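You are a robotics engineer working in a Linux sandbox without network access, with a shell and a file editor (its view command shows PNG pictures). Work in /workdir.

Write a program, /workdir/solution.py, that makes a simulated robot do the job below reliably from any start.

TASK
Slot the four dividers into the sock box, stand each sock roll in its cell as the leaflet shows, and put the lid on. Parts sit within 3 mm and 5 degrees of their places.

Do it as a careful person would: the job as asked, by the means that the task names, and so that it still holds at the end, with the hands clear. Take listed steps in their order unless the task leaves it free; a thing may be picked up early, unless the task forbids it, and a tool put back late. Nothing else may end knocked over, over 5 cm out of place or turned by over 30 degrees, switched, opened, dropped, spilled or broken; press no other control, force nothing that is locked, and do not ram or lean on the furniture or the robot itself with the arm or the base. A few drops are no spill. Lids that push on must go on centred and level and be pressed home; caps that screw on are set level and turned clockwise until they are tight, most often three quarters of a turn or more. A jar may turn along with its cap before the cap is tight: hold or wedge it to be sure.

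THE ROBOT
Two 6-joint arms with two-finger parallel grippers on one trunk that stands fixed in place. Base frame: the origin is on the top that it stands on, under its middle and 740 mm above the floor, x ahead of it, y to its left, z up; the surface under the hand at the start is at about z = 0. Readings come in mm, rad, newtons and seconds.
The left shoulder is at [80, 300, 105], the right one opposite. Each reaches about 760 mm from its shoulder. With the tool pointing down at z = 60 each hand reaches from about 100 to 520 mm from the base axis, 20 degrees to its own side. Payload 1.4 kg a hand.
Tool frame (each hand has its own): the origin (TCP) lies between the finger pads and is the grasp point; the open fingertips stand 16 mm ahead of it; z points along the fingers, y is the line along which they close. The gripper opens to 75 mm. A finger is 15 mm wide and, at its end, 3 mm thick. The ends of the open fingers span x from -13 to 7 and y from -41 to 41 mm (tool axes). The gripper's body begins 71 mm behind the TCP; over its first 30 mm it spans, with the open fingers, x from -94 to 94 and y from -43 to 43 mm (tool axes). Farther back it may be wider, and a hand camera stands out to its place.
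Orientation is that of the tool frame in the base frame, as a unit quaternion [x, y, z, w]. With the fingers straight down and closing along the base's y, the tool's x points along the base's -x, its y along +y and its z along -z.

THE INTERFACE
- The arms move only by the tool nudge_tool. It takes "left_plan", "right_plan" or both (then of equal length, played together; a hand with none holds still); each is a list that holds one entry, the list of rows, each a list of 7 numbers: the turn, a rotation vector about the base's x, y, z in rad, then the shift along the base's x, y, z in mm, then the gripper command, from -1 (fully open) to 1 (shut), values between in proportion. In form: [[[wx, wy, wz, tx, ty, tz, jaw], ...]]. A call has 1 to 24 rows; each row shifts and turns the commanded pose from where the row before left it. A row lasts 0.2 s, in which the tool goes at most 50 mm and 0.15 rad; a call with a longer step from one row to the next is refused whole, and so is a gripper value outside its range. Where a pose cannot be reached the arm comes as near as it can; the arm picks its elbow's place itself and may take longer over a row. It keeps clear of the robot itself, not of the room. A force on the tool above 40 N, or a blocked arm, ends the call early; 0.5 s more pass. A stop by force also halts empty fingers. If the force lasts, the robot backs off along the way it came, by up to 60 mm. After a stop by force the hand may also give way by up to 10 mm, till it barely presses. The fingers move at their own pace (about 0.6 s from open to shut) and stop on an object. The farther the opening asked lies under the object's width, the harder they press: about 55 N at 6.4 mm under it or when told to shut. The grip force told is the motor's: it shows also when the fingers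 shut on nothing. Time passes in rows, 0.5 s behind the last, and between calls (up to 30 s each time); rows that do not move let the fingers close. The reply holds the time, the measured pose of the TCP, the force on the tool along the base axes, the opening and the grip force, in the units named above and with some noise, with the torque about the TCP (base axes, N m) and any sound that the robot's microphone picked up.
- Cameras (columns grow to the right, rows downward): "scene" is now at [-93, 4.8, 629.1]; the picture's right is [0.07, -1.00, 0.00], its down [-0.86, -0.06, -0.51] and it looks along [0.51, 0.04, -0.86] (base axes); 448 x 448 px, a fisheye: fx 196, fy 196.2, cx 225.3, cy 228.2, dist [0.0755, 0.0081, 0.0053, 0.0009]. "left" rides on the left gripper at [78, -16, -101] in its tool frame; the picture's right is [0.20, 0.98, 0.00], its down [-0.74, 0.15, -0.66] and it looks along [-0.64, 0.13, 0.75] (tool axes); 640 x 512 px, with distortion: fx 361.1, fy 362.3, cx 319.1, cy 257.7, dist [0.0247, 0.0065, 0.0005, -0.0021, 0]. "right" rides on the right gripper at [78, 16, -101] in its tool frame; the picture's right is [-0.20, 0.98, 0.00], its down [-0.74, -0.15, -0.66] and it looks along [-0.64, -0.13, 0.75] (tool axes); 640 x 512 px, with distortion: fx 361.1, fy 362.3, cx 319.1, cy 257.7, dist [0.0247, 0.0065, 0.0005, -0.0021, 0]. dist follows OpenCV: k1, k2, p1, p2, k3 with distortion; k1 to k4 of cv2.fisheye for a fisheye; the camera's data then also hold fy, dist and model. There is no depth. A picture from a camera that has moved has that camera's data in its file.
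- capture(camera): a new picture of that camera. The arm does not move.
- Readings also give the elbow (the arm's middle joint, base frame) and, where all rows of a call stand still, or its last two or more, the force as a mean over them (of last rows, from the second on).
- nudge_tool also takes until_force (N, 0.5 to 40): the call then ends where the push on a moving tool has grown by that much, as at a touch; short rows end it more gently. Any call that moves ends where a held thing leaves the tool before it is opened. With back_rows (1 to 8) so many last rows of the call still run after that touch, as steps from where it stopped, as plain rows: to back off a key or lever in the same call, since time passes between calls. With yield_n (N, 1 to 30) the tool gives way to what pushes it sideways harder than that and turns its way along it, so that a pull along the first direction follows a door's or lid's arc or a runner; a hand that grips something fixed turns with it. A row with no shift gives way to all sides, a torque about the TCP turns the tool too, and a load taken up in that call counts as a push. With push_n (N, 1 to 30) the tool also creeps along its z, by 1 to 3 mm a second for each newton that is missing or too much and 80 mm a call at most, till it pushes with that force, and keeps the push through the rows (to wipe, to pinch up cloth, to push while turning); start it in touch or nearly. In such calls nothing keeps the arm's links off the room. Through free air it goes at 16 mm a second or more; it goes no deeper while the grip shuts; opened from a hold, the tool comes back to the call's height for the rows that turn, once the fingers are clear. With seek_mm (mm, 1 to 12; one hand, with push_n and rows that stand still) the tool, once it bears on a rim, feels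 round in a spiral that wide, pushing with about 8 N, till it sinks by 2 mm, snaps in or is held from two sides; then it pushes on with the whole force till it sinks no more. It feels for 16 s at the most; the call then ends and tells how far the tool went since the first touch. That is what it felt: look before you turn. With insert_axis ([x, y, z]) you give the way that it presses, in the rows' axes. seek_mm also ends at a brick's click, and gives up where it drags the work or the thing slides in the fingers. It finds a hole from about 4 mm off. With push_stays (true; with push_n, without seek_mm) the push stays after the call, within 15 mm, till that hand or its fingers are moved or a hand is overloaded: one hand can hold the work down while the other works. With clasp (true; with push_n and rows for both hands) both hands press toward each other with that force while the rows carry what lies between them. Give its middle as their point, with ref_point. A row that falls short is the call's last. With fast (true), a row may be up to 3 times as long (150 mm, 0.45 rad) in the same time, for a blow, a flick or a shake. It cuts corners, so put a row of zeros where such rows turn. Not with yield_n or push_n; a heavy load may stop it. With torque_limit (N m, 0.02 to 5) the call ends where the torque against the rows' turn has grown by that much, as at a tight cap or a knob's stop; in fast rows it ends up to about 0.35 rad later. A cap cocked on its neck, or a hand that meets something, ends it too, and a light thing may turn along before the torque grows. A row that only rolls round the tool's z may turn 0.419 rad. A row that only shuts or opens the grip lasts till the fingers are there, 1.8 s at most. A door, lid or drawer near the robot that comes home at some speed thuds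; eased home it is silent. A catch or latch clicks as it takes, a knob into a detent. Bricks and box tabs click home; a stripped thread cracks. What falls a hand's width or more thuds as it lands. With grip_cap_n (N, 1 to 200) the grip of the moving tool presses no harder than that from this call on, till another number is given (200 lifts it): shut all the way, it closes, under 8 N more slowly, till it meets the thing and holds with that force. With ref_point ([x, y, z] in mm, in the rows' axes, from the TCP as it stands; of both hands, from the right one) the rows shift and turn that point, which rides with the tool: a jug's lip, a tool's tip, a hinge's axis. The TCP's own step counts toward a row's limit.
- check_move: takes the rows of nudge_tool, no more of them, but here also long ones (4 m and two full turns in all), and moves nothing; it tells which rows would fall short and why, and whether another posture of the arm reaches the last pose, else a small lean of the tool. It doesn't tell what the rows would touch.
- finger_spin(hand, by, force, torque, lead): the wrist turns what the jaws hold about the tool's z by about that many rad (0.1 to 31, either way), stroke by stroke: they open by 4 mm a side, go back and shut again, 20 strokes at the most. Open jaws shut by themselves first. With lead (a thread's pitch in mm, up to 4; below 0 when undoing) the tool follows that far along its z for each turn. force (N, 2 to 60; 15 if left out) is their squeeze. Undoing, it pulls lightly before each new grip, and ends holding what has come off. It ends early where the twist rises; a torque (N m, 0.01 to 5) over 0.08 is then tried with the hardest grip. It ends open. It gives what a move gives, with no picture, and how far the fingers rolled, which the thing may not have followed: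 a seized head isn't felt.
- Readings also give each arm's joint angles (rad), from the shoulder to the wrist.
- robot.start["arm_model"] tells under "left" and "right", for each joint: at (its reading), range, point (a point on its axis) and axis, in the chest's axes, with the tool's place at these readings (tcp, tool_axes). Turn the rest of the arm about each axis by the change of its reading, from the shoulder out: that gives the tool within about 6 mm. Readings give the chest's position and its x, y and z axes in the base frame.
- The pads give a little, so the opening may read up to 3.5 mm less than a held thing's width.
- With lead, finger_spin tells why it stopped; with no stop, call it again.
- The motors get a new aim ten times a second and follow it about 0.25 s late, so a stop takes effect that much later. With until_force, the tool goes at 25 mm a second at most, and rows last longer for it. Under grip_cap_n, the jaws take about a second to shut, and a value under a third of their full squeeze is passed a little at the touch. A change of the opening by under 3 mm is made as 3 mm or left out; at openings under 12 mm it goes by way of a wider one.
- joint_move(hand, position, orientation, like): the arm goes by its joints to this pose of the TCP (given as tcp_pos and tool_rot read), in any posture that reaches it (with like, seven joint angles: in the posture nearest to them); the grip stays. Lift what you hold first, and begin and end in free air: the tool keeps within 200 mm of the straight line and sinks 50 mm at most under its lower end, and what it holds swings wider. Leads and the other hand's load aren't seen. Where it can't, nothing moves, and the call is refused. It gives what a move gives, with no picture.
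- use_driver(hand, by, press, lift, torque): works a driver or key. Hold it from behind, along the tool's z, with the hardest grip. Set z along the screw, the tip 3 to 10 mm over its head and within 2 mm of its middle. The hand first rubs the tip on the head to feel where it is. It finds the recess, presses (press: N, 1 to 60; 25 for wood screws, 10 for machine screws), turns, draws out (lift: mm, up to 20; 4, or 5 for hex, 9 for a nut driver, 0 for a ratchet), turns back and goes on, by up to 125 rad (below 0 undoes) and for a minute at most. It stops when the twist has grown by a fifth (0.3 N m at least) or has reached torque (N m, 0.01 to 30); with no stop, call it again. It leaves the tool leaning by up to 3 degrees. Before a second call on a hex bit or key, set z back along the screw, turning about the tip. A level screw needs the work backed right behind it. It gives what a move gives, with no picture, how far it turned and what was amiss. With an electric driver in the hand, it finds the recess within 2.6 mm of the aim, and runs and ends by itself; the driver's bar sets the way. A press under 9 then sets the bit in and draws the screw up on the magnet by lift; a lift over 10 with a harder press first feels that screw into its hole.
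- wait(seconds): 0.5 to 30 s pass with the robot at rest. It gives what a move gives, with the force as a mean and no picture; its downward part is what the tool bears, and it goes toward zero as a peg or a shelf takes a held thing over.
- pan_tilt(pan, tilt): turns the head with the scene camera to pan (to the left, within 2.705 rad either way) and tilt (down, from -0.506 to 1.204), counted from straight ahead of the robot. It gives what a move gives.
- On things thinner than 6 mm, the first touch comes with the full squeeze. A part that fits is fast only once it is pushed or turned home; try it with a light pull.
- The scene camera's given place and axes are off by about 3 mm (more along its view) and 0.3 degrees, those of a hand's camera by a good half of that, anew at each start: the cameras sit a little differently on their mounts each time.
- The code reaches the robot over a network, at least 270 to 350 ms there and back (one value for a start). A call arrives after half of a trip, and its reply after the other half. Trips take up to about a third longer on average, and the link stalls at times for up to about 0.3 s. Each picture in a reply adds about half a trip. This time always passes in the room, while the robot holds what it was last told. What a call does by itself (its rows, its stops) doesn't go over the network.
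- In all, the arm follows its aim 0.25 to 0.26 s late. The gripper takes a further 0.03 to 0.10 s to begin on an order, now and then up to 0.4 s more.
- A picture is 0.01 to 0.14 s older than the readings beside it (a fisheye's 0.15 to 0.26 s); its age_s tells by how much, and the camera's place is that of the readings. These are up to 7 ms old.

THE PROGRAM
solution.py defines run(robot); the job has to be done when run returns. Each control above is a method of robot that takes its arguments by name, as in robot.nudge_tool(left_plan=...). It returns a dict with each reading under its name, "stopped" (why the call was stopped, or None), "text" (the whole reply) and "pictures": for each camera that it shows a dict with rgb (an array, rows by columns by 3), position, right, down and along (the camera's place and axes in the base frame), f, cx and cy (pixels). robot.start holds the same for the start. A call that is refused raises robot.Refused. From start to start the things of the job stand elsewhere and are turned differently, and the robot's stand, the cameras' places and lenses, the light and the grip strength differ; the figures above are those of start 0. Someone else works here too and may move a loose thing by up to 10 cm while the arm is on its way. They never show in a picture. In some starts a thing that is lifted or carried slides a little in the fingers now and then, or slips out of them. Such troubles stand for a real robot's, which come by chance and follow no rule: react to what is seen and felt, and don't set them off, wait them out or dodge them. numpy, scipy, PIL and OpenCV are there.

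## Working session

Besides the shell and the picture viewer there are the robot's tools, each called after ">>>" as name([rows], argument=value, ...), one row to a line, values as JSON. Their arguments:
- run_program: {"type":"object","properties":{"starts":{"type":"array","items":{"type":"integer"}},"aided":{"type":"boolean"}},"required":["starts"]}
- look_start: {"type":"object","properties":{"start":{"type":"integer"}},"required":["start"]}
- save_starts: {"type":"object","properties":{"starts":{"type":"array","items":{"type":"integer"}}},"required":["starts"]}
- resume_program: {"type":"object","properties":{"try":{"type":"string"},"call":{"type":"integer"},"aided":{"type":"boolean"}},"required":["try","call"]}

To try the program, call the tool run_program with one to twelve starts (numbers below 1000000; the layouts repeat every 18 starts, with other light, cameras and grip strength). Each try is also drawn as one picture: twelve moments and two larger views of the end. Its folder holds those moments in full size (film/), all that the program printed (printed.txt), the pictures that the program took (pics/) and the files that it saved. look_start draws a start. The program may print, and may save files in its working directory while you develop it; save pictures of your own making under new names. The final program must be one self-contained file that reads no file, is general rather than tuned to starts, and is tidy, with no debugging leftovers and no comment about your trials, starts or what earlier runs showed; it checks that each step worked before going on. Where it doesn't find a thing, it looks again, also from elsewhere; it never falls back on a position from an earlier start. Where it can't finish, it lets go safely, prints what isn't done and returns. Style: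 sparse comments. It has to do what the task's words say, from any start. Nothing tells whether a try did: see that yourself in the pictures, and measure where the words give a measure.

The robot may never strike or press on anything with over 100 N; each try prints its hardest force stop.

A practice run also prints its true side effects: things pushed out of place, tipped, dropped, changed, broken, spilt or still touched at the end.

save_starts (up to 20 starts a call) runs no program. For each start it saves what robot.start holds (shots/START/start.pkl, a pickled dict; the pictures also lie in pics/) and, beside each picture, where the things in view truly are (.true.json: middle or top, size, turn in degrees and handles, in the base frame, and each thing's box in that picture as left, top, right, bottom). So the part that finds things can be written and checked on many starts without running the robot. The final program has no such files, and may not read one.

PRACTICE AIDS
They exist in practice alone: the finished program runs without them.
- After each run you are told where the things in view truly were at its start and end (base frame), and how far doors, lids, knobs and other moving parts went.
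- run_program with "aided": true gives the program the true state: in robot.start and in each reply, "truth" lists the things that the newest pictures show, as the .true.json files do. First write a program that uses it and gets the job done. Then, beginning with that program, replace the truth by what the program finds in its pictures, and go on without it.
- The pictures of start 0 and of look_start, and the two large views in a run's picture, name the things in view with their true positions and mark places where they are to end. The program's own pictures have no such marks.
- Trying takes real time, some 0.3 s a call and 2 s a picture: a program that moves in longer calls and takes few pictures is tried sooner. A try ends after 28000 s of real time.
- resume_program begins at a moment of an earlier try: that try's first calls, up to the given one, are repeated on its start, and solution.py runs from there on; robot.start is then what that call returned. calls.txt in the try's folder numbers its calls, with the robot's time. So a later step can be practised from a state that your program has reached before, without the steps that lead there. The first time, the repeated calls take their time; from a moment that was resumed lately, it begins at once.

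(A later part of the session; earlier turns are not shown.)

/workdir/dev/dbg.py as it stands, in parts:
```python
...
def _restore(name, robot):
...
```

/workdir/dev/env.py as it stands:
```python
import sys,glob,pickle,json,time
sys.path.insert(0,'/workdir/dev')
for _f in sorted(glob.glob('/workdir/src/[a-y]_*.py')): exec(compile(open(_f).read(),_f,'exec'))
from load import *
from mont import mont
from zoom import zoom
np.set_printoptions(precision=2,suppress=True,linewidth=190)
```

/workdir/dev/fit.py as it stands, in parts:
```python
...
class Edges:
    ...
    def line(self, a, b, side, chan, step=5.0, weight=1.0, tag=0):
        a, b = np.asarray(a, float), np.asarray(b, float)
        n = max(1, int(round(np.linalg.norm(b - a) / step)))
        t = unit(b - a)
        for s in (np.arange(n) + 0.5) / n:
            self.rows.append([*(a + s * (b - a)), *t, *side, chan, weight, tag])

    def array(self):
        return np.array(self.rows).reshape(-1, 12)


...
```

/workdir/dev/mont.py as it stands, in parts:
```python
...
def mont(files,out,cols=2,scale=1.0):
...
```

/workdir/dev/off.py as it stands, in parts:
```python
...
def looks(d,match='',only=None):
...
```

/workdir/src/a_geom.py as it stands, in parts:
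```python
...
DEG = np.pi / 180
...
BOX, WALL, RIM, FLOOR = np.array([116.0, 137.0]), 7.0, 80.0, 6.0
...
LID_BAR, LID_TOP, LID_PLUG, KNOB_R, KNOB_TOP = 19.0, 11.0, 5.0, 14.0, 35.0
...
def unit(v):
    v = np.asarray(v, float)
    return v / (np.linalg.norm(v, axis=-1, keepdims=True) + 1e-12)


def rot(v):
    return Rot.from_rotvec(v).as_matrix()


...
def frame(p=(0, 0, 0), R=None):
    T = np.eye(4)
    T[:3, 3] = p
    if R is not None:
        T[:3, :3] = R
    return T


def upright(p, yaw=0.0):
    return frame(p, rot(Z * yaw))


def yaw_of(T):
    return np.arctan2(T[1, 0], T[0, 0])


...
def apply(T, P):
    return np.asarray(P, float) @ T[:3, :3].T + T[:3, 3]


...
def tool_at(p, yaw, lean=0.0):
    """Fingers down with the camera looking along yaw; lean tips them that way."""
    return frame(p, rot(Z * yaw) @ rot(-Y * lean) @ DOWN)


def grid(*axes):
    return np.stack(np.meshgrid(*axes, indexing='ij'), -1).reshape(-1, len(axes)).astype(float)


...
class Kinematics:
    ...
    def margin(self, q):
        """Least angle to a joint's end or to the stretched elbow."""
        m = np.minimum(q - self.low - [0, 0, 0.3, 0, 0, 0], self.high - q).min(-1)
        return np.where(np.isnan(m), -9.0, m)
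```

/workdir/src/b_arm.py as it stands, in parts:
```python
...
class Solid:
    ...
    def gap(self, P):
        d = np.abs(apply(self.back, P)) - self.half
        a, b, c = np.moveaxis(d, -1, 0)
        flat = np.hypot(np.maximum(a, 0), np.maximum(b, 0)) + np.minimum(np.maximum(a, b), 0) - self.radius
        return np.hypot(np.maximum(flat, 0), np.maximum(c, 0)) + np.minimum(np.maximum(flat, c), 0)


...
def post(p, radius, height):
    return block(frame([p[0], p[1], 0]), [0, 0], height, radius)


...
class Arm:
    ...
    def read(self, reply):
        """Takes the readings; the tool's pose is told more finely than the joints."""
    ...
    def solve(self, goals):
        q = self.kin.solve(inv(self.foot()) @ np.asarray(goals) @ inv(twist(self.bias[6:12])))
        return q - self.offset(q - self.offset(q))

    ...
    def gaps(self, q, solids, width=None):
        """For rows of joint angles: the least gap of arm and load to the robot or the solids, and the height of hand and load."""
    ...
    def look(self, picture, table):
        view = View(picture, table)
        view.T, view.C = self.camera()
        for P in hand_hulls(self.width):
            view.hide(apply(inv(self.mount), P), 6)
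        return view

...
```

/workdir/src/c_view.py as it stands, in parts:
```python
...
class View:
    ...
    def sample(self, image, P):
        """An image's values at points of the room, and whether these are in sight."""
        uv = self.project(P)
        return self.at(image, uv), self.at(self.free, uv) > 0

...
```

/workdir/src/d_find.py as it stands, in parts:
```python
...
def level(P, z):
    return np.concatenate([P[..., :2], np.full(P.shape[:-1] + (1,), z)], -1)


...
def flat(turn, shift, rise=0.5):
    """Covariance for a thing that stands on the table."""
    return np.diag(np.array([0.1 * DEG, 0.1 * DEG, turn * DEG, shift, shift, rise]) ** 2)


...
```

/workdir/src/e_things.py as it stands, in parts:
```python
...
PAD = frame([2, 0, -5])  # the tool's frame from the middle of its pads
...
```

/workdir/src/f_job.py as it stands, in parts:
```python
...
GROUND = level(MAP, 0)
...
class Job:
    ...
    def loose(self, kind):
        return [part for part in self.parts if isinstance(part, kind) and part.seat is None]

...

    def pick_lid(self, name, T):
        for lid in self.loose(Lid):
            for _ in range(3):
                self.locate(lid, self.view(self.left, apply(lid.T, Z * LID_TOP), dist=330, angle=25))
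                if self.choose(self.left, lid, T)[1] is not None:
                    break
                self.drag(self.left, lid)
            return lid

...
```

View /tmp/m.png

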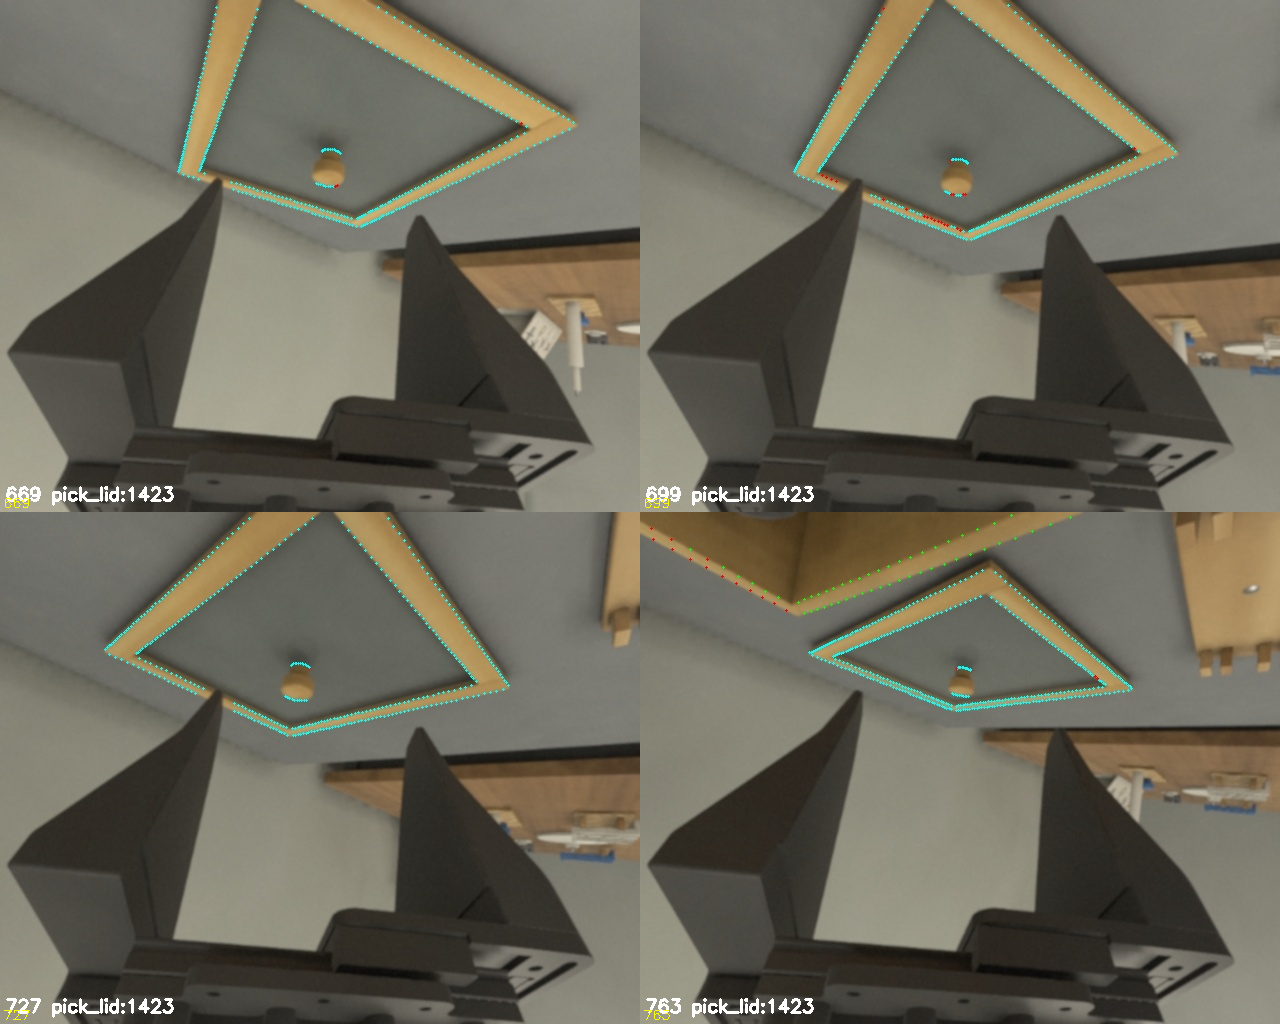

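```bash
cd /workdir && cat > dev/t70.py <<'E'
exec(open('/workdir/dev/off.py').read())
job,S=_restore('runs/034_start88/cp_667.pkl',None)
arm=job.left
lid=job.loose(Lid)[0]
print(job.rack, job.box[:3,3], yaw_of(job.box)/DEG, lid.T[:3,3], yaw_of(lid.T)/DEG)
for lean in range(20,81,5):
    row=[]
    for tw in (0,30,60,90):
        best=None
        for r in np.arange(560,780,4.):
            T=tool_at([60+r,300,KNOB_TOP-6],0,lean*DEG)@upright([0,0,0],tw*DEG)@PAD
            q=arm.solve([T])
            m=arm.kin.margin(q)[0]
            if m>0.04: best=(r,q[0],arm.gaps(q,[],54.)[0])
        row.append('r %4.0f h %5.1f'%(best[0],best[2][1]) if best else '-')
    print(lean,row, best and best[1])
for lean in (40,45,50,55):
  for r in np.arange(660,740,8.):
    T=tool_at([60+r,300,KNOB_TOP-6],0,lean*DEG)@PAD
    print(lean,r,arm.solve([T])[0], arm.gaps(arm.solve([T]),[],54.)[0])
print(arm.kin.low,arm.kin.high)
E
python3 dev/t70.py
```

```text
[552. 460.   0.] [358.04 183.89   0.  ] -44.91444264070916 [787.2  255.44   0.  ] 69.26223741773553
20 ['-', '-', 'r  568 h   8.7', 'r  588 h   8.8'] [ 0.1   1.17  0.44  1.2   1.63 -1.45]
25 ['r  568 h  15.3', 'r  576 h   9.8', 'r  588 h   6.7', 'r  608 h   6.8'] [ 0.1   1.16  0.5   1.06  1.64 -1.46]
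30 ['r  592 h  15.0', 'r  596 h   8.5', 'r  612 h   4.8', 'r  632 h   5.0'] [ 0.1   1.22  0.42  1.    1.64 -1.46]
35 ['r  616 h  14.8', 'r  620 h   7.3', 'r  632 h   3.1', 'r  652 h   3.4'] [ 0.09  1.23  0.45  0.87  1.65 -1.47]
40 ['r  636 h  14.8', 'r  640 h   6.3', 'r  652 h   1.6', 'r  672 h   1.9'] [ 0.09  1.26  0.44  0.77  1.65 -1.47]
45 ['r  656 h  14.8', 'r  660 h   5.5', 'r  672 h   0.3', 'r  688 h   0.6'] [ 0.09  1.24  0.52  0.61  1.66 -1.48]
50 ['r  676 h  13.9', 'r  680 h   4.8', 'r  692 h  -0.8', 'r  708 h  -0.4'] [ 0.09  1.32  0.42  0.54  1.66 -1.48]
55 ['r  696 h   2.3', 'r  700 h   4.3', 'r  708 h  -1.6', 'r  724 h  -1.3'] [ 0.09  1.38  0.38  0.44  1.67 -1.49]
60 ['r  712 h  -9.3', 'r  716 h  -6.9', 'r  724 h  -2.3', 'r  736 h  -1.9'] [ 0.09  1.38  0.44  0.29  1.67 -1.49]
65 ['r  728 h -20.7', 'r  732 h -18.2', 'r  736 h  -2.7', 'r  748 h  -2.3'] [ 0.09  1.44  0.4   0.19  1.67 -1.5 ]
70 ['r  740 h -31.9', 'r  744 h -29.4', 'r  748 h  -7.4', 'r  756 h  -2.5'] [ 0.09  1.46  0.43  0.05  1.67 -1.5 ]
75 ['r  752 h -42.8', 'r  752 h -40.2', 'r  756 h -17.6', 'r  760 h  -7.7'] [ 0.09  1.46  0.5  -0.12  1.68 -1.51]
80 ['r  760 h -53.4', 'r  760 h -50.7', 'r  764 h -27.6', 'r  764 h -13.7'] [ 0.09  1.51  0.49 -0.24  1.68 -1.52]
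40 660.0 [nan nan nan nan nan nan] [ 60.64 628.67]
40 668.0 [nan nan nan nan nan nan] [ 60.64 628.67]
40 676.0 [nan nan nan nan nan nan] [ 60.64 628.67]
40 684.0 [nan nan nan nan nan nan] [ 60.64 628.67]
40 692.0 [nan nan nan nan nan nan] [ 60.64 628.67]
40 700.0 [nan nan nan nan nan nan] [ 60.64 628.67]
40 708.0 [nan nan nan nan nan nan] [ 60.64 628.67]
40 716.0 [nan nan nan nan nan nan] [ 60.64 628.67]
40 724.0 [nan nan nan nan nan nan] [ 60.64 628.67]
40 732.0 [nan nan nan nan nan nan] [ 60.64 628.67]
45 660.0 [0.02 1.3  0.28 0.78 1.61 0.04] [60.64 14.77]
45 668.0 [nan nan nan nan nan nan] [ 60.64 628.67]
45 676.0 [nan nan nan nan nan nan] [ 60.64 628.67]
45 684.0 [nan nan nan nan nan nan] [ 60.64 628.67]
45 692.0 [nan nan nan nan nan nan] [ 60.64 628.67]
45 700.0 [nan nan nan nan nan nan] [ 60.64 628.67]
45 708.0 [nan nan nan nan nan nan] [ 60.64 628.67]
45 716.0 [nan nan nan nan nan nan] [ 60.64 628.67]
45 724.0 [nan nan nan nan nan nan] [ 60.64 628.67]
45 732.0 [nan nan nan nan nan nan] [ 60.64 628.67]
50 660.0 [0.02 1.07 0.79 0.41 1.61 0.04] [60.64 13.85]
50 668.0 [0.02 1.14 0.67 0.47 1.61 0.04] [60.64 13.85]
50 676.0 [0.02 1.23 0.49 0.56 1.61 0.04] [60.64 13.85]
50 684.0 [nan nan nan nan nan nan] [ 60.64 628.67]
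50 692.0 [nan nan nan nan nan nan] [ 60.64 628.67]
50 700.0 [nan nan nan nan nan nan] [ 60.64 628.67]
50 708.0 [nan nan nan nan nan nan] [ 60.64 628.67]
50 716.0 [nan nan nan nan nan nan] [ 60.64 628.67]
50 724.0 [nan nan nan nan nan nan] [ 60.64 628.67]
50 732.0 [nan nan nan nan nan nan] [ 60.64 628.67]
55 660.0 [0.02 0.99 1.01 0.19 1.61 0.04] [60.64  2.27]
55 668.0 [0.02 1.03 0.93 0.23 1.61 0.04] [60.64  2.27]
55 676.0 [0.02 1.08 0.83 0.28 1.61 0.04] [60.64  2.26]
55 684.0 [0.02 1.14 0.71 0.33 1.61 0.04] [60.64  2.27]
55 692.0 [0.02 1.22 0.56 0.41 1.61 0.04] [60.64  2.26]
55 700.0 [nan nan nan nan nan nan] [ 60.64 628.67]
55 708.0 [nan nan nan nan nan nan] [ 60.64 628.67]
55 716.0 [nan nan nan nan nan nan] [ 60.64 628.67]
55 724.0 [nan nan nan nan nan nan] [ 60.64 628.67]
55 732.0 [nan nan nan nan nan nan] [ 60.64 628.67]
[-2.58 -1.54  0.03 -1.54  0.03 -2.06] [3.02 2.06 3.05 1.54 3.11 2.06]
```

```bash
cd /workdir && cat dev/plot.py | head -40; cat > dev/t71.py <<'E'
exec(open('/workdir/dev/off.py').read())
job,S=_restore('runs/034_start88/cp_667.pkl',None)
for p in job.parts:
    if isinstance(p,Divider): print(p,p.origin[:3,3],yaw_of(p.origin)/DEG)
# top view from picture 763
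for n,tag,jb,arm in looks('runs/034_start88','pick_lid',[763]):
    v=jb.look(arm)
    P=grid(np.arange(380,900,1.),np.arange(80,620,1.),[8]).reshape(520,540,3)
    c,free=v.sample(v.rgb,P)
    im=(c*free[...,None]).astype(np.uint8)[::-1,::-1,::-1].copy()
    for x in range(400,900,50): cv2.line(im,(0,899-x),(540,899-x),(255,255,255),1); cv2.putText(im,str(x),(0,899-x),0,.4,(0,255,255))
    for y in range(100,620,50): cv2.line(im,(619-y,0),(619-y,520),(255,255,255),1); cv2.putText(im,str(y),(619-y,12),0,.4,(0,255,255))
    cv2.imwrite('/tmp/m.png',im)
E
python3 dev/t71.py
```

```text
import numpy as np, cv2
def plot(x, Ys, lim, title='', size=(800, 260)):
    w, h = size; im = np.full((h, w, 3), 255, np.uint8); x = np.asarray(x, float); Ys = np.asarray(Ys, float).reshape(len(x), -1)
    px = 30 + (x - x.min()) / (np.ptp(x) + 1e-9) * (w - 40); py = lambda y: h / 2 - np.clip(y, -lim, lim) / lim * (h / 2 - 12)
    for t in np.linspace(-lim, lim, 5):
        cv2.line(im, (30, int(py(t))), (w, int(py(t))), (210, 210, 210)); cv2.putText(im, '%g' % t, (0, int(py(t)) + 4), 0, 0.35, (0, 0, 0))
    for t in np.linspace(x.min(), x.max(), 9): cv2.putText(im, '%.0f' % t, (int(25 + (t - x.min()) / np.ptp(x) * (w - 45)), h - 2), 0, 0.35, (0, 0, 0))
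    for y, c in zip(Ys.T, [(0, 0, 220), (0, 160, 0), (220, 0, 0), (0, 160, 220), (160, 0, 160), (90, 90, 90)]):
        cv2.polylines(im, [np.c_[px, py(y)].round().astype(np.int32)], False, c, 1, cv2.LINE_AA)
    cv2.putText(im, title, (40, 14), 0, 0.45, (0, 0, 0)); return im
short divider [507.7  472.51   6.13] 45.28666837361294
short divider [482.51 497.07   6.53] 45.379889220296306
long divider [533.25 445.27   9.34] 45.04206793902462
long divider [612.76 432.65   0.37] 61.27407122063161
```

View /tmp/m.png

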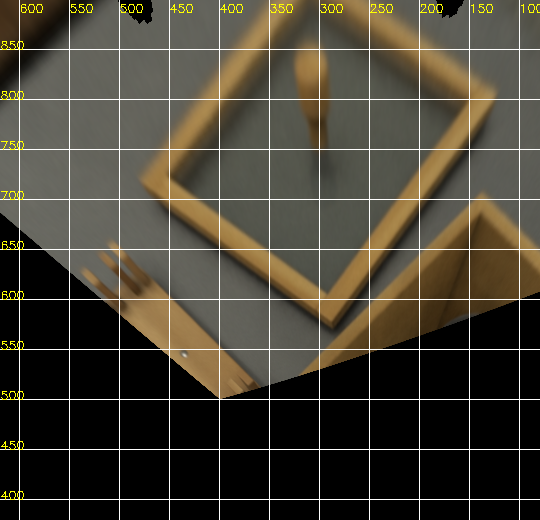

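```bash
cd /workdir && cat > dev/t72.py <<'E'
exec(open('/workdir/dev/off.py').read())
job,S=_restore('runs/034_start88/dbg/trouble_727.pkl_',None)
arm=job.left; lid=job.loose(Lid)[0]; self=job
print(job.rack,lid.T[:3,3])
def tool(p, twirl):
    out = (p - arm.kin.base) * [1, 1, 0]
    lean = np.clip(np.linalg.norm(out) - 430, 0, 225) / 4.5 * DEG
    return tool_at(p, np.arctan2(out[1], out[0]), lean) @ upright(-Z * (16 + 4 * lean), twirl)
pulls, solids = [], self.solids(arm, lid)
for a in apply(lid.T, level(grid([1, -1], [1, -1]) * (BOX - LID_BAR - 12), LID_TOP)):
    for heading, length in grid(np.arange(-60, 61, 15) * DEG, [50,70, 100, 130, 160]):
        b = a + length * rot(Z * heading) @ unit((a - lid.T[:3, 3]) * [1, 1, 0])
        T = upright(b, heading - 2 * np.arctan(np.tan(heading / 2) * np.exp(-length / 290))) @ frame(-a) @ lid.T
        g=min(solid.gap(apply(T, lid.balls[:, :3])).min() for solid in solids + [post(self.rack, 80, 20)])
        if g > 0 and np.linalg.norm(a-arm.kin.base)<660:
            pulls.append((max(np.linalg.norm(T[:3, 3] - arm.kin.base), 560) + length / 10, a, b, T,g))
for c, a, b, T,g in sorted(pulls, key=lambda pull: pull[0]):
    out=[]
    for twirl in np.array([0, 45, -45, 90, -90]) * DEG:
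        q = arm.solve([tool(p, twirl) for p in np.linspace(a, b, 9)])
        out.append('%.2f/%.0f'%(arm.kin.margin(q).min(),arm.gaps(q, solids + lid.solids()[1:], 0.0)[:, 0].min()))
    print('%.0f'%c,a[:2],b[:2],'gap %.0f'%g,out)
E
python3 dev/t72.py
```

```text
[552. 460.   0.] [750.89 299.78   0.62]
613 [615.16 293.76] [527.4  197.85] gap 1 ['0.39/-15', '0.44/-15', '0.45/-15', '0.56/-15', '0.52/-15']
646 [615.16 293.76] [565.21 291.55] gap 4 ['0.50/-6', '0.56/26', '0.56/-3', '0.61/-7', '0.52/30']
647 [615.16 293.76] [566.33 304.55] gap 2 ['0.51/-3', '0.57/34', '0.57/-3', '0.61/-6', '0.52/34']
648 [615.16 293.76] [567.48 278.69] gap 8 ['0.51/-8', '0.57/20', '0.57/-3', '0.61/-8', '0.52/26']
649 [615.16 293.76] [567.9  242.12] gap 8 ['0.53/-13', '0.59/6', '0.59/-4', '0.61/-12', '0.52/8']
650 [615.16 293.76] [569.04 205.03] gap 4 ['0.55/-14', '0.61/-10', '0.62/-4', '0.61/-12', '0.52/-6']
652 [615.16 293.76] [570.79 316.82] gap 2 ['0.53/0', '0.59/43', '0.59/-3', '0.61/-5', '0.52/37']
653 [615.16 293.76] [573.01 266.87] gap 13 ['0.54/-11', '0.60/15', '0.60/-3', '0.61/-8', '0.52/22']
659 [615.16 293.76] [578.27 327.51] gap 3 ['0.56/2', '0.62/45', '0.63/-3', '0.61/-3', '0.52/38']
661 [615.16 293.76] [581.4  256.87] gap 20 ['0.58/-13', '0.64/12', '0.64/-4', '0.61/-9', '0.52/18']
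663 [615.16 293.76] [582.88 231.65] gap 19 ['0.60/-15', '0.66/3', '0.66/-4', '0.61/-11', '0.52/6']
669 [615.16 293.76] [588.26 335.91] gap 7 ['0.61/2', '0.67/45', '0.67/-3', '0.61/-3', '0.52/38']
671 [615.16 293.76] [592.1  249.39] gap 29 ['0.62/-15', '0.69/10', '0.70/-4', '0.61/-9', '0.52/18']
```

```bash
cd /workdir && sed -n 340,546p runs/034_start70/log.txt | grep -v "glide\|settle\|sink" | cut -c1-170 | head -120
```

```text
CHECKPOINT call 443 step 5 cpu 44
445 left  find_rolls:1400                box -- hits   0 share 0.00 strain  0.0 moved [-0.3 -0.4 -0.1] tcp [581.1 237.3 149.1] w 74.9 rolls 6
447 left  find_rolls:1400                box -- hits   0 share 0.00 strain  0.0 moved [-0. -0. -0.] tcp [587.1 270.6 148. ] w 74.9 rolls 6
449 left  find_rolls:1400                box -- hits   0 share 0.00 strain  0.0 moved [-0. -0.  0.] tcp [185.9 473.4 169.2] w 74.9 rolls 6
451 left  find_rolls:1400                box -- hits   0 share 0.00 strain  0.0 moved [-0. -0. -0.] tcp [558.9 474.3 147.6] w 74.9 rolls 6
453 left  find_rolls:1400                box -- hits   0 share 0.00 strain  0.0 moved [-0. -0. -0.] tcp [388.  572.1 157.6] w 74.9 rolls 6
455 left  find_rolls:1400                box -- hits   0 share 0.00 strain  0.0 moved [-0. -0.  0.] tcp [303.  530.4 169.7] w 74.9 rolls 6
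457 left  find_rolls:1400                box -- hits   0 share 0.00 strain  0.0 moved [ 0. -0.  0.] tcp [252.6 584.1 170.1] w 74.9 rolls 6
459 left  find_rolls:1400                box -- hits   0 share 0.00 strain  0.0 moved [ 0. -0. -0.] tcp [370.9 644.3 160.8] w 74.9 rolls 6
461 left  find_rolls:1400                box -- hits   0 share 0.00 strain  0.0 moved [-0. -0. -0.] tcp [524.9 557.8 146.8] w 74.9 rolls 6
463 left  find_rolls:1400                box -- hits   0 share 0.00 strain  0.0 moved [ 0. -0. -0.] tcp [473.7 595.5 144.2] w 74.9 rolls 6
465 left  find_rolls:1400                box -- hits   0 share 0.00 strain  0.0 moved [ 0. -0. -0.] tcp [342.8 684.3 151.8] w 74.9 rolls 6
TROUBLE 466 Trouble('the grey roll was not found') attempt:1531/assemble:1497
473 left  find_rolls:1400                box ok hits 232 share 1.00 strain  0.3 moved [ 0.1 -0.1 -0.1] tcp [136.9 188.2 153.5] w 74.9 rolls 6
475 left  find_rolls:1400                box ok hits 111 share 0.98 strain  1.1 moved [-0.8 -0.7  0.1] tcp [274.3  41.2 165.6] w 74.9 rolls 6
477 left  find_rolls:1400                box ok hits 105 share 0.95 strain  1.7 moved [-0.2 -0.3 -0.8] tcp [424.6 155.3 137.1] w 74.9 rolls 6
479 left  find_rolls:1400                box -- hits  21 share 0.95 strain  0.7 moved [0.3 1.4 0.8] tcp [532.7 180.4 153.8] w 74.9 rolls 6
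481 left  find_rolls:1400                box ok hits 103 share 0.96 strain  0.1 moved [-0.1  0.1  0.1] tcp [247.7  48.2 149.9] w 74.9 rolls 6
483 left  find_rolls:1400                box ok hits 168 share 0.92 strain  0.2 moved [-0.   0.3 -0.2] tcp [173.7 142.  153.7] w 74.9 rolls 6
485 left  find_rolls:1400                box -- hits   0 share 0.00 strain  0.0 moved [0.3 0.1 0.2] tcp [442.6 479.6 159.5] w 74.9 rolls 6
487 left  find_rolls:1400                box -- hits   0 share 0.00 strain  0.0 moved [0. 0. 0.] tcp [491.3 422.9 150.8] w 74.9 rolls 6
489 left  find_rolls:1400                box ok hits  35 share 1.00 strain  0.1 moved [0.1 0.2 0.1] tcp [444.5 352.6 163.9] w 74.9 rolls 5
491 left  find_rolls:1400                box ok hits 194 share 0.96 strain  1.2 moved [ 0.2  0.6 -0.1] tcp [157.2 165.6 165.4] w 74.9 rolls 5
493 left  find_rolls:1400                box ok hits  51 share 1.00 strain  0.8 moved [-0.7 -1.6  0.7] tcp [443.3  58.5 161.2] w 74.9 rolls 5
495 left  find_rolls:1400                box ok hits 117 share 0.97 strain  1.5 moved [-0.4 -0.5 -1.3] tcp [396.7 280.3 151.8] w 74.9 rolls 5
497 left  find_rolls:1400                box ok hits 134 share 0.96 strain  0.7 moved [0.9 1.1 0.8] tcp [346.4 119.3 179.7] w 74.9 rolls 5
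499 left  find_rolls:1400                box ok hits 226 share 0.94 strain  0.8 moved [ 0.2 -0.3  0.1] tcp [183.5 263.4 153.2] w 74.9 rolls 5
501 left  find_rolls:1400                box ok hits 115 share 0.99 strain  0.8 moved [ 0.2  0.6 -0.1] tcp [407.1 136.6 160.7] w 74.9 rolls 5
503 left  find_rolls:1400                box ok hits 121 share 1.00 strain  1.5 moved [-0.4 -1.3  0.2] tcp [439.8 249.3 165.3] w 74.9 rolls 5
505 left  find_rolls:1400                box ok hits 124 share 0.93 strain  0.4 moved [-0.1  0.2 -0.2] tcp [251.4 325.2 153.9] w 74.9 rolls 5
507 left  find_rolls:1400                box ok hits 130 share 0.95 strain  0.9 moved [1.  1.1 0.4] tcp [335.8  73.3 170. ] w 74.9 rolls 5
509 left  find_rolls:1400                box ok hits 111 share 0.97 strain  0.1 moved [ 0.2 -1.  -0.5] tcp [335.9 350.  153. ] w 74.9 rolls 5
511 left  find_rolls:1400                box ok hits  89 share 0.98 strain  1.4 moved [-0.2  1.4  0.6] tcp [392.4 327.1 171.3] w 74.9 rolls 5
513 left  find_rolls:1400                box ok hits 216 share 0.89 strain  0.9 moved [ 0.5 -0.6 -0.4] tcp [211.7 304.5 169.9] w 74.9 rolls 5
515 left  find_rolls:1400                box -- hits   0 share 0.00 strain  0.0 moved [-0.3 -0.4  0.2] tcp [510.7 339.3 161.5] w 74.9 rolls 5
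517 left  find_rolls:1400                box ok hits 111 share 1.00 strain  0.7 moved [0.1 0.6 0.1] tcp [460.  219.9 157.9] w 74.9 rolls 5
519 left  find_rolls:1400                box -- hits   0 share 0.00 strain  0.0 moved [-0.  -0.5 -0.1] tcp [526.3 307.  126.1] w 74.9 rolls 5
521 left  find_rolls:1400                box ok hits  35 share 1.00 strain  0.5 moved [-0.1  0.3  0.5] tcp [515.7 131.2 147.7] w 74.9 rolls 5
523 left  find_rolls:1400                box ok hits  87 share 0.89 strain  0.8 moved [ 0.4 -0.8 -0.1] tcp [242.1 352.7 158.9] w 74.9 rolls 5
525 left  find_rolls:1400                box ok hits 120 share 0.93 strain  0.6 moved [ 0.7  1.3 -0. ] tcp [347.1  85.9 146.5] w 74.9 rolls 5
527 left  find_rolls:1400                box ok hits  98 share 0.89 strain  0.3 moved [ 0.3 -0.9 -0. ] tcp [302.6 355.1 137.7] w 74.9 rolls 5
529 left  find_rolls:1400                box -- hits   0 share 0.00 strain  0.0 moved [0.1 0.5 0.1] tcp [540.3 225.7 141.5] w 74.9 rolls 5
531 left  find_rolls:1400                box ok hits 106 share 0.95 strain  0.7 moved [ 0.3  0.6 -0.4] tcp [312.5  47.8 153.2] w 74.9 rolls 5
533 left  find_rolls:1400                box -- hits   0 share 0.00 strain  0.0 moved [ 0.3 -0.1  0.1] tcp [168.6 384.4 153.6] w 74.9 rolls 5
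535 left  find_rolls:1400                box ok hits 125 share 1.00 strain  1.0 moved [0.4 0.6 0. ] tcp [159.9 225.8 134.1] w 74.9 rolls 5
537 left  find_rolls:1400                box -- hits   0 share 0.00 strain  0.0 moved [-0.3 -1.3 -0.2] tcp [577.4 191.5 142.7] w 74.9 rolls 5
539 left  find_rolls:1400                box ok hits  46 share 1.00 strain  0.8 moved [-0.2  0.7 -0. ] tcp [475.8  85.9 151.7] w 74.9 rolls 5
541 left  find_rolls:1400                box -- hits   0 share 0.00 strain  0.0 moved [ 0.6  0.1 -0. ] tcp [282.9 513.6 149.8] w 74.9 rolls 5
543 left  find_rolls:1400                box -- hits   0 share 0.00 strain  0.0 moved [ 0.  0. -0.] tcp [305.  563.5 165.3] w 74.9 rolls 5
545 left  find_rolls:1400                box -- hits   0 share 0.00 strain  0.0 moved [ 0. -0.  0.] tcp [580.6 229.3 144. ] w 74.9 rolls 5
547 left  find_rolls:1400                box -- hits   0 share 0.00 strain  0.0 moved [ 0. -0.  0.] tcp [588.5 264.2 145.3] w 74.9 rolls 5
549 left  find_rolls:1400                box -- hits   0 share 0.00 strain  0.0 moved [ 0. -0.  0.] tcp [393.8 578.2 171.2] w 74.9 rolls 5
551 left  find_rolls:1400                box -- hits   0 share 0.00 strain  0.0 moved [ 0.  0. -0.] tcp [180.9 471.  174.5] w 74.9 rolls 5
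TROUBLE 551 Trouble('the grey roll was not found') attempt:1531/assemble:1497
559 left  find_rolls:1400                box ok hits 270 share 0.95 strain  0.3 moved [-0.3 -0.  -0.2] tcp [115.3 189.9 143. ] w 74.9 rolls 5
561 left  find_rolls:1400                box ok hits  58 share 1.00 strain  0.8 moved [-0.4  0.1 -0.1] tcp [487.1 113.4 144.4] w 74.9 rolls 5
563 left  find_rolls:1400                box ok hits  81 share 1.00 strain  1.2 moved [ 0.4 -0.2  0.4] tcp [360.5 385.2 169.6] w 74.9 rolls 5
565 left  find_rolls:1400                box ok hits 117 share 0.96 strain  0.5 moved [ 0.2  0.1 -0.3] tcp [263.1  55.4 153.6] w 74.9 rolls 5
567 left  find_rolls:1400                box -- hits  12 share 0.92 strain  0.2 moved [0.3 0.8 0.4] tcp [549.  160.4 140. ] w 74.9 rolls 5
569 left  find_rolls:1400                box ok hits 105 share 1.00 strain  0.9 moved [0.4 1.  0.2] tcp [457.5 160.5 165.4] w 74.9 rolls 5
571 left  find_rolls:1400                box ok hits 144 share 0.94 strain  0.3 moved [-0.5 -0.3 -0.1] tcp [186.7 124.8 172.3] w 74.9 rolls 5
573 left  find_rolls:1400                box -- hits   0 share 0.00 strain  0.0 moved [ 0.1 -0.3  0.1] tcp [458.6 430.4 130.4] w 74.9 rolls 5
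575 left  find_rolls:1400                box ok hits 120 share 0.98 strain  0.4 moved [0.4 0.1 0.3] tcp [240.   57.2 170. ] w 74.9 rolls 5
577 left  find_rolls:1400                box ok hits  40 share 1.00 strain  0.9 moved [ 0.  -1.2 -0.2] tcp [361.1 424.2 166.4] w 74.9 rolls 5
579 left  find_rolls:1400                box ok hits  56 share 0.93 strain  0.5 moved [0.7 1.  0.5] tcp [434.4  67.7 153.9] w 74.9 rolls 5
581 left  find_rolls:1400                box ok hits 118 share 1.00 strain  1.4 moved [ 0.1 -1.4 -0.6] tcp [431.  262.1 164.1] w 74.9 rolls 5
583 left  find_rolls:1400                box ok hits 126 share 0.95 strain  0.8 moved [1.  0.9 0.3] tcp [213.1  91.8 174. ] w 74.9 rolls 5
585 left  find_rolls:1400                box ok hits  91 share 0.99 strain  0.5 moved [ 0.3 -0.3  0. ] tcp [184.1 378.7 186.9] w 74.9 rolls 5
587 left  find_rolls:1400                box ok hits 181 share 0.96 strain  0.7 moved [ 0.2  0.6 -0.1] tcp [164.2 161.  150. ] w 74.9 rolls 5
589 left  find_rolls:1400                box ok hits 147 share 1.00 strain  0.8 moved [ 0.1 -1.2  0.1] tcp [353.4 284.  200.8] w 74.9 rolls 5
591 left  find_rolls:1400                box ok hits 125 share 0.96 strain  1.1 moved [1.1 1.4 0.1] tcp [362.4 101.7 165. ] w 74.9 rolls 5
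593 left  find_rolls:1400                box -- hits   0 share 0.00 strain  0.0 moved [ 0.  -0.8 -0.2] tcp [450.5 390.2 137.7] w 74.9 rolls 5
595 left  find_rolls:1400                box ok hits 107 share 0.99 strain  0.2 moved [-0.1  0.2 -0.1] tcp [289.5 350.5 169.3] w 74.9 rolls 5
597 left  find_rolls:1400                box ok hits 123 share 1.00 strain  0.0 moved [-0.  -0.2  0.1] tcp [386.4 121.7 178.6] w 74.9 rolls 5
599 left  find_rolls:1400                box ok hits 127 share 0.90 strain  0.6 moved [ 0.4  0.4 -0.3] tcp [322.3  83.6 159.6] w 74.9 rolls 5
601 left  find_rolls:1400                box ok hits 226 share 0.94 strain  1.9 moved [-0.2 -1.   0.3] tcp [191.6 262.4 154.3] w 74.9 rolls 5
603 left  find_rolls:1400                box ok hits 129 share 0.98 strain  0.3 moved [0.1 0.3 0.1] tcp [356.7 316.7 180. ] w 74.9 rolls 5
605 left  find_rolls:1400                box ok hits 101 share 0.99 strain  0.5 moved [-0.3  0.2 -0.1] tcp [367.4 353.  144.4] w 74.9 rolls 5
607 left  find_rolls:1400                box ok hits 115 share 0.97 strain  0.8 moved [ 0.2  0.8 -0.4] tcp [435.5 230.9 147.5] w 74.9 rolls 5
609 left  find_rolls:1400                box -- hits   0 share 0.00 strain  0.0 moved [ 0.  -0.3  0.2] tcp [522.6 349.8 121.8] w 74.9 rolls 5
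611 left  find_rolls:1400                box -- hits  13 share 0.87 strain  0.7 moved [-0.  -0.1  0.1] tcp [516.7 300.  134.2] w 74.9 rolls 5
613 left  find_rolls:1400                box ok hits 122 share 0.97 strain  0.5 moved [ 0.  -0.1  0.1] tcp [260.3 320.2 147.5] w 74.9 rolls 5
615 left  find_rolls:1400                box ok hits  91 share 1.00 strain  1.3 moved [0.4 1.3 0.3] tcp [477.2 200.1 158.7] w 74.9 rolls 5
617 left  find_rolls:1400                box ok hits 105 share 0.93 strain  2.2 moved [-0.  -0.8  0.2] tcp [164.1 297.3 160.7] w 74.9 rolls 5
619 left  find_rolls:1400                box ok hits 145 share 0.81 strain  5.0 moved [0.3 1.  0.3] tcp [142.2 247.4 147.6] w 74.9 rolls 5
621 left  find_rolls:1400                box ok hits  85 share 1.00 strain  0.7 moved [-0.1  0.3 -2.1] tcp [342.7  24.1 145.7] w 74.9 rolls 5
623 left  find_rolls:1400                box ok hits 263 share 0.92 strain  0.6 moved [ 0.8 -0.6 -0.3] tcp [211.4 315.  169.1] w 74.9 rolls 5
625 left  find_rolls:1400                box ok hits 134 share 0.93 strain  0.6 moved [-0.1  0.8 -0. ] tcp [121.7 218.  129.6] w 74.9 rolls 5
627 left  find_rolls:1400                box ok hits  57 share 0.92 strain  0.5 moved [-0.  -1.3  0. ] tcp [506.2 189.6 129.6] w 74.9 rolls 5
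629 left  find_rolls:1400                box -- hits   0 share 0.00 strain  0.0 moved [-0.3  0.3  0.1] tcp [186.5 418.6 146.7] w 74.9 rolls 5
631 left  find_rolls:1400                box -- hits   0 share 0.00 strain  0.0 moved [0. 0. 0.] tcp [543.6 231.5 146.7] w 74.9 rolls 5
633 left  find_rolls:1400                box -- hits   0 share 0.00 strain  0.0 moved [-0.  0.  0.] tcp [442.  485.9 151.4] w 74.9 rolls 5
635 left  find_rolls:1400                box -- hits   0 share 0.00 strain  0.0 moved [0. 0. 0.] tcp [544. 221. 152.] w 74.9 rolls 5
TROUBLE 635 Trouble('the grey roll was not found') attempt:1531/assemble:1497
644 left  find_rolls:1400                box ok hits 159 share 0.98 strain  0.7 moved [-0.2 -0.1 -0.2] tcp [150.9 180.9 132.1] w 74.9 rolls 5
646 left  find_rolls:1400                box ok hits  78 share 0.93 strain  1.4 moved [-0.4 -1.1 -0.2] tcp [447.2 126.  137.7] w 74.9 rolls 5
648 left  find_rolls:1400                box ok hits 132 share 0.99 strain  0.7 moved [1.2 1.  0.4] tcp [260.1  56.2 186.9] w 74.9 rolls 5
650 left  find_rolls:1400                box ok hits  87 share 0.97 strain  0.9 moved [-0.  -1.3 -0.3] tcp [331.2 379.3 153.2] w 74.9 rolls 5
652 left  find_rolls:1400                box ok hits  35 share 1.00 strain  1.1 moved [0.8 2.1 0.9] tcp [536.  165.1 128.5] w 74.9 rolls 5
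654 left  find_rolls:1400                box ok hits  88 share 1.00 strain  0.8 moved [ 0.1 -0.1 -0. ] tcp [470.8 145.  146.8] w 74.9 rolls 5
656 left  find_rolls:1400                box ok hits  89 share 0.94 strain  1.0 moved [-1.  -1.2  0. ] tcp [258.9  37.1 131.6] w 74.9 rolls 5
658 left  find_rolls:1400                box ok hits  42 share 1.00 strain  0.6 moved [-0.5 -0.1 -0.4] tcp [354.2 420.  157.5] w 74.9 rolls 5
660 left  find_rolls:1400                box ok hits 151 share 0.93 strain  0.6 moved [ 0.8  0.3 -0.1] tcp [183.6 135.9 142.6] w 74.9 rolls 5
662 left  find_rolls:1400                box ok hits  86 share 0.98 strain  3.3 moved [-0.7 -2.1 -0.2] tcp [411.   77.5 123.4] w 74.9 rolls 5
664 left  find_rolls:1400                box ok hits 108 share 0.83 strain  0.9 moved [-0.7  0.2  0.1] tcp [399.5 264.7 139.2] w 74.9 rolls 5
666 left  find_rolls:1400                box ok hits 143 share 0.89 strain  0.8 moved [ 0.9  0.6 -0.1] tcp [190.2 120.  145.7] w 74.9 rolls 7
668 left  find_rolls:1400                box ok hits 172 share 0.89 strain  0.8 moved [-0.4 -0.5  0.1] tcp [157.8 184.7 166.3] w 74.9 rolls 7
670 left  find_rolls:1400                box ok hits  91 share 0.99 strain  1.1 moved [0.2 0.1 0.7] tcp [428.8 361.6 170.4] w 74.9 rolls 7
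672 left  find_rolls:1400                box ok hits 110 share 0.84 strain  0.8 moved [-0.6  0.2 -0.9] tcp [373.1 292.8 138.2] w 74.9 rolls 7
674 left  find_rolls:1400                box ok hits 123 share 0.90 strain  1.1 moved [1.3 0.7 0.1] tcp [341.7 113.9 145.5] w 74.9 rolls 7
676 left  find_rolls:1400                box -- hits   0 share 0.00 strain  0.0 moved [ 0.2 -0.9  0.3] tcp [465.9 432.  139.6] w 74.9 rolls 7
678 left  find_rolls:1400                box ok hits 126 share 1.00 strain  0.5 moved [0.2 0.6 0. ] tcp [416.1 149.2 160. ] w 74.9 rolls 7
680 left  find_rolls:1400                box ok hits 115 share 0.96 strain  0.7 moved [-0.1 -1.   0. ] tcp [270.6 332.5 158.6] w 74.9 rolls 7
682 left  find_rolls:1400                box ok hits 253 share 0.92 strain  0.4 moved [ 0.   0.4 -0.1] tcp [152.8 251.  147. ] w 74.9 rolls 7
684 left  find_rolls:1400                box ok hits 136 share 0.96 strain  0.8 moved [ 0.6  0.2 -0.2] tcp [308.7  92.6 144.4] w 74.9 rolls 7
686 left  find_rolls:1400                box ok hits 104 share 0.99 strain  0.8 moved [ 0.2 -1.   0.4] tcp [363.7 353.4 170.1] w 74.9 rolls 7
688 left  find_rolls:1400                box ok hits 117 share 1.00 strain  2.6 moved [-0.   1.3  0.2] tcp [390.2 326.4 164.1] w 74.9 rolls 7
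690 left  find_rolls:1400                box ok hits 119 share 0.97 strain  1.4 moved [ 0.1 -0.5 -0. ] tcp [211.9 316.4 154.4] w 74.9 rolls 7
692 left  find_rolls:1400                box ok hits 118 share 1.00 strain  1.4 moved [ 0.1  0.8 -0.2] tcp [450.6 229.7 158.5] w 74.9 rolls 7
694 left  find_rolls:1400                box -- hits   0 share 0.00 strain  0.0 moved [-0.  -0.4 -0.1] tcp [528.4 350.8 130.2] w 74.9 rolls 7
```

```bash
cd /workdir && cat dev/t66.py | head -30; grep -n "capture" runs/034_start70/calls.txt | grep scene | head -20; ls runs/034_start70/pics | grep scene | tr '\n' ' '; ls runs/034_start70/dbg | grep trouble
```

```text
exec(open('/workdir/dev/off.py').read())
ims=[]
for f in ['runs/030_start34/cp_241.pkl','runs/030_start34/cp_345.pkl']+sorted(glob.glob('runs/030_start34/dbg/trouble_[3-6]*'))[1:]:
    job,S=_restore(f,None)
    k=np.linalg.norm(GROUND-[-61,-71,0],axis=2).argmin()
    h=job.hints
    print(f,'top',job.top.flat[k],'unseen',job.unseen.flat[k],'hint',h.flat[k],'rank',(h[job.top]>h.flat[k]).mean(),[(r.name,r.T[:2,3].round().tolist(),round(float(r.score),2)) for r in job.loose(Roll) if r.name in(None,'grey')])
    im=cv2.applyColorMap(np.uint8(np.clip((h+0.3)*255,0,255)),cv2.COLORMAP_JET)*job.top[...,None]; im[job.unseen]=im[job.unseen]//2+127
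    cv2.circle(im,(k%h.shape[1],k//h.shape[1]),6,(255,255,255),1); ims.append(im[::-1,::-1].copy())
mont(ims,'/tmp/m.jpg',3)
000_scene.json 000_scene.png 008_scene.json 008_scene.png 092_scene.json 092_scene.png 1375_scene.json 1375_scene.png 1408_scene.json 1408_scene.png 1441_scene.json 1441_scene.png 1474_scene.json 1474_scene.png 1508_scene.json 1508_scene.png 288_scene.json 288_scene.png 525_scene.json 525_scene.png 613_scene.json 613_scene.png 700_scene.json 700_scene.png 785_scene.json 785_scene.png 859_scene.json 859_scene.png trouble_063.pkl_
trouble_1298.pkl_
trouble_1331.pkl_
trouble_1364.pkl_
trouble_1397.pkl_
trouble_1431.pkl_
trouble_1464.pkl_
trouble_239.pkl_
trouble_466.pkl_
trouble_551.pkl_
trouble_635.pkl_
trouble_718.pkl_
trouble_790.pkl_
```

```bash
cd /workdir && cat > dev/t73.py <<'E'
exec(open('/workdir/dev/off.py').read())
ims=[]
for f in ['runs/034_start70/cp_015.pkl','runs/034_start70/cp_293.pkl']+['runs/034_start70/dbg/trouble_%d.pkl_'%k for k in (466,551,718,790)]:
    job,S=_restore(f,None)
    k=np.linalg.norm(GROUND-[-61,-71,0],axis=2).argmin()
    h=job.hints
    print(f,'top',job.top.flat[k],'unseen',job.unseen.flat[k],'hint',h.flat[k],'rank',(h[job.top]>h.flat[k]).mean(),[(r.name,r.T[:2,3].round().tolist(),round(float(r.score),2)) for r in job.loose(Roll) if r.name in(None,'grey')])
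    im=cv2.applyColorMap(np.uint8(np.clip((h+0.3)*255,0,255)),cv2.COLORMAP_JET)*job.top[...,None]; im[job.unseen]=im[job.unseen]//2+127
    cv2.circle(im,(k%h.shape[1],k//h.shape[1]),6,(255,255,255),1); ims.append(im[::-1,::-1].copy())
ims+=[cv2.imread('runs/034_start70/pics/%s_scene.png'%k)[100:400,20:430] for k in ('008','288','613')]
mont(ims,'/tmp/m.jpg',3)
E
python3 dev/t73.py
```

```text
runs/034_start70/cp_015.pkl top True unseen True hint -0.06622386890194526 rank 0.18747838118298166 [(None, [279.0, -24.0], 0.47), (None, [556.0, 142.0], 0.41), (None, [353.0, -85.0], 0.6)]
runs/034_start70/cp_293.pkl top False unseen False hint -0.07067904584083384 rank 0.2314446081966699 [(None, [556.0, 142.0], 0.41), (None, [353.0, -85.0], 0.6), (None, [282.0, -21.0], 0.47)]
runs/034_start70/dbg/trouble_466.pkl_ top False unseen False hint -0.07067904584083384 rank 0.2314446081966699 []
runs/034_start70/dbg/trouble_551.pkl_ top False unseen False hint -0.077413372322653 rank 0.2464576802507837 []
runs/034_start70/dbg/trouble_718.pkl_ top False unseen False hint -0.18234357945594615 rank 0.5618732261116367 [(None, [168.0, -65.0], 0.2)]
runs/034_start70/dbg/trouble_790.pkl_ top True unseen False hint -0.018347866460416973 rank 0.0699275686309577 [(None, [191.0, 33.0], 0.55)]
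```

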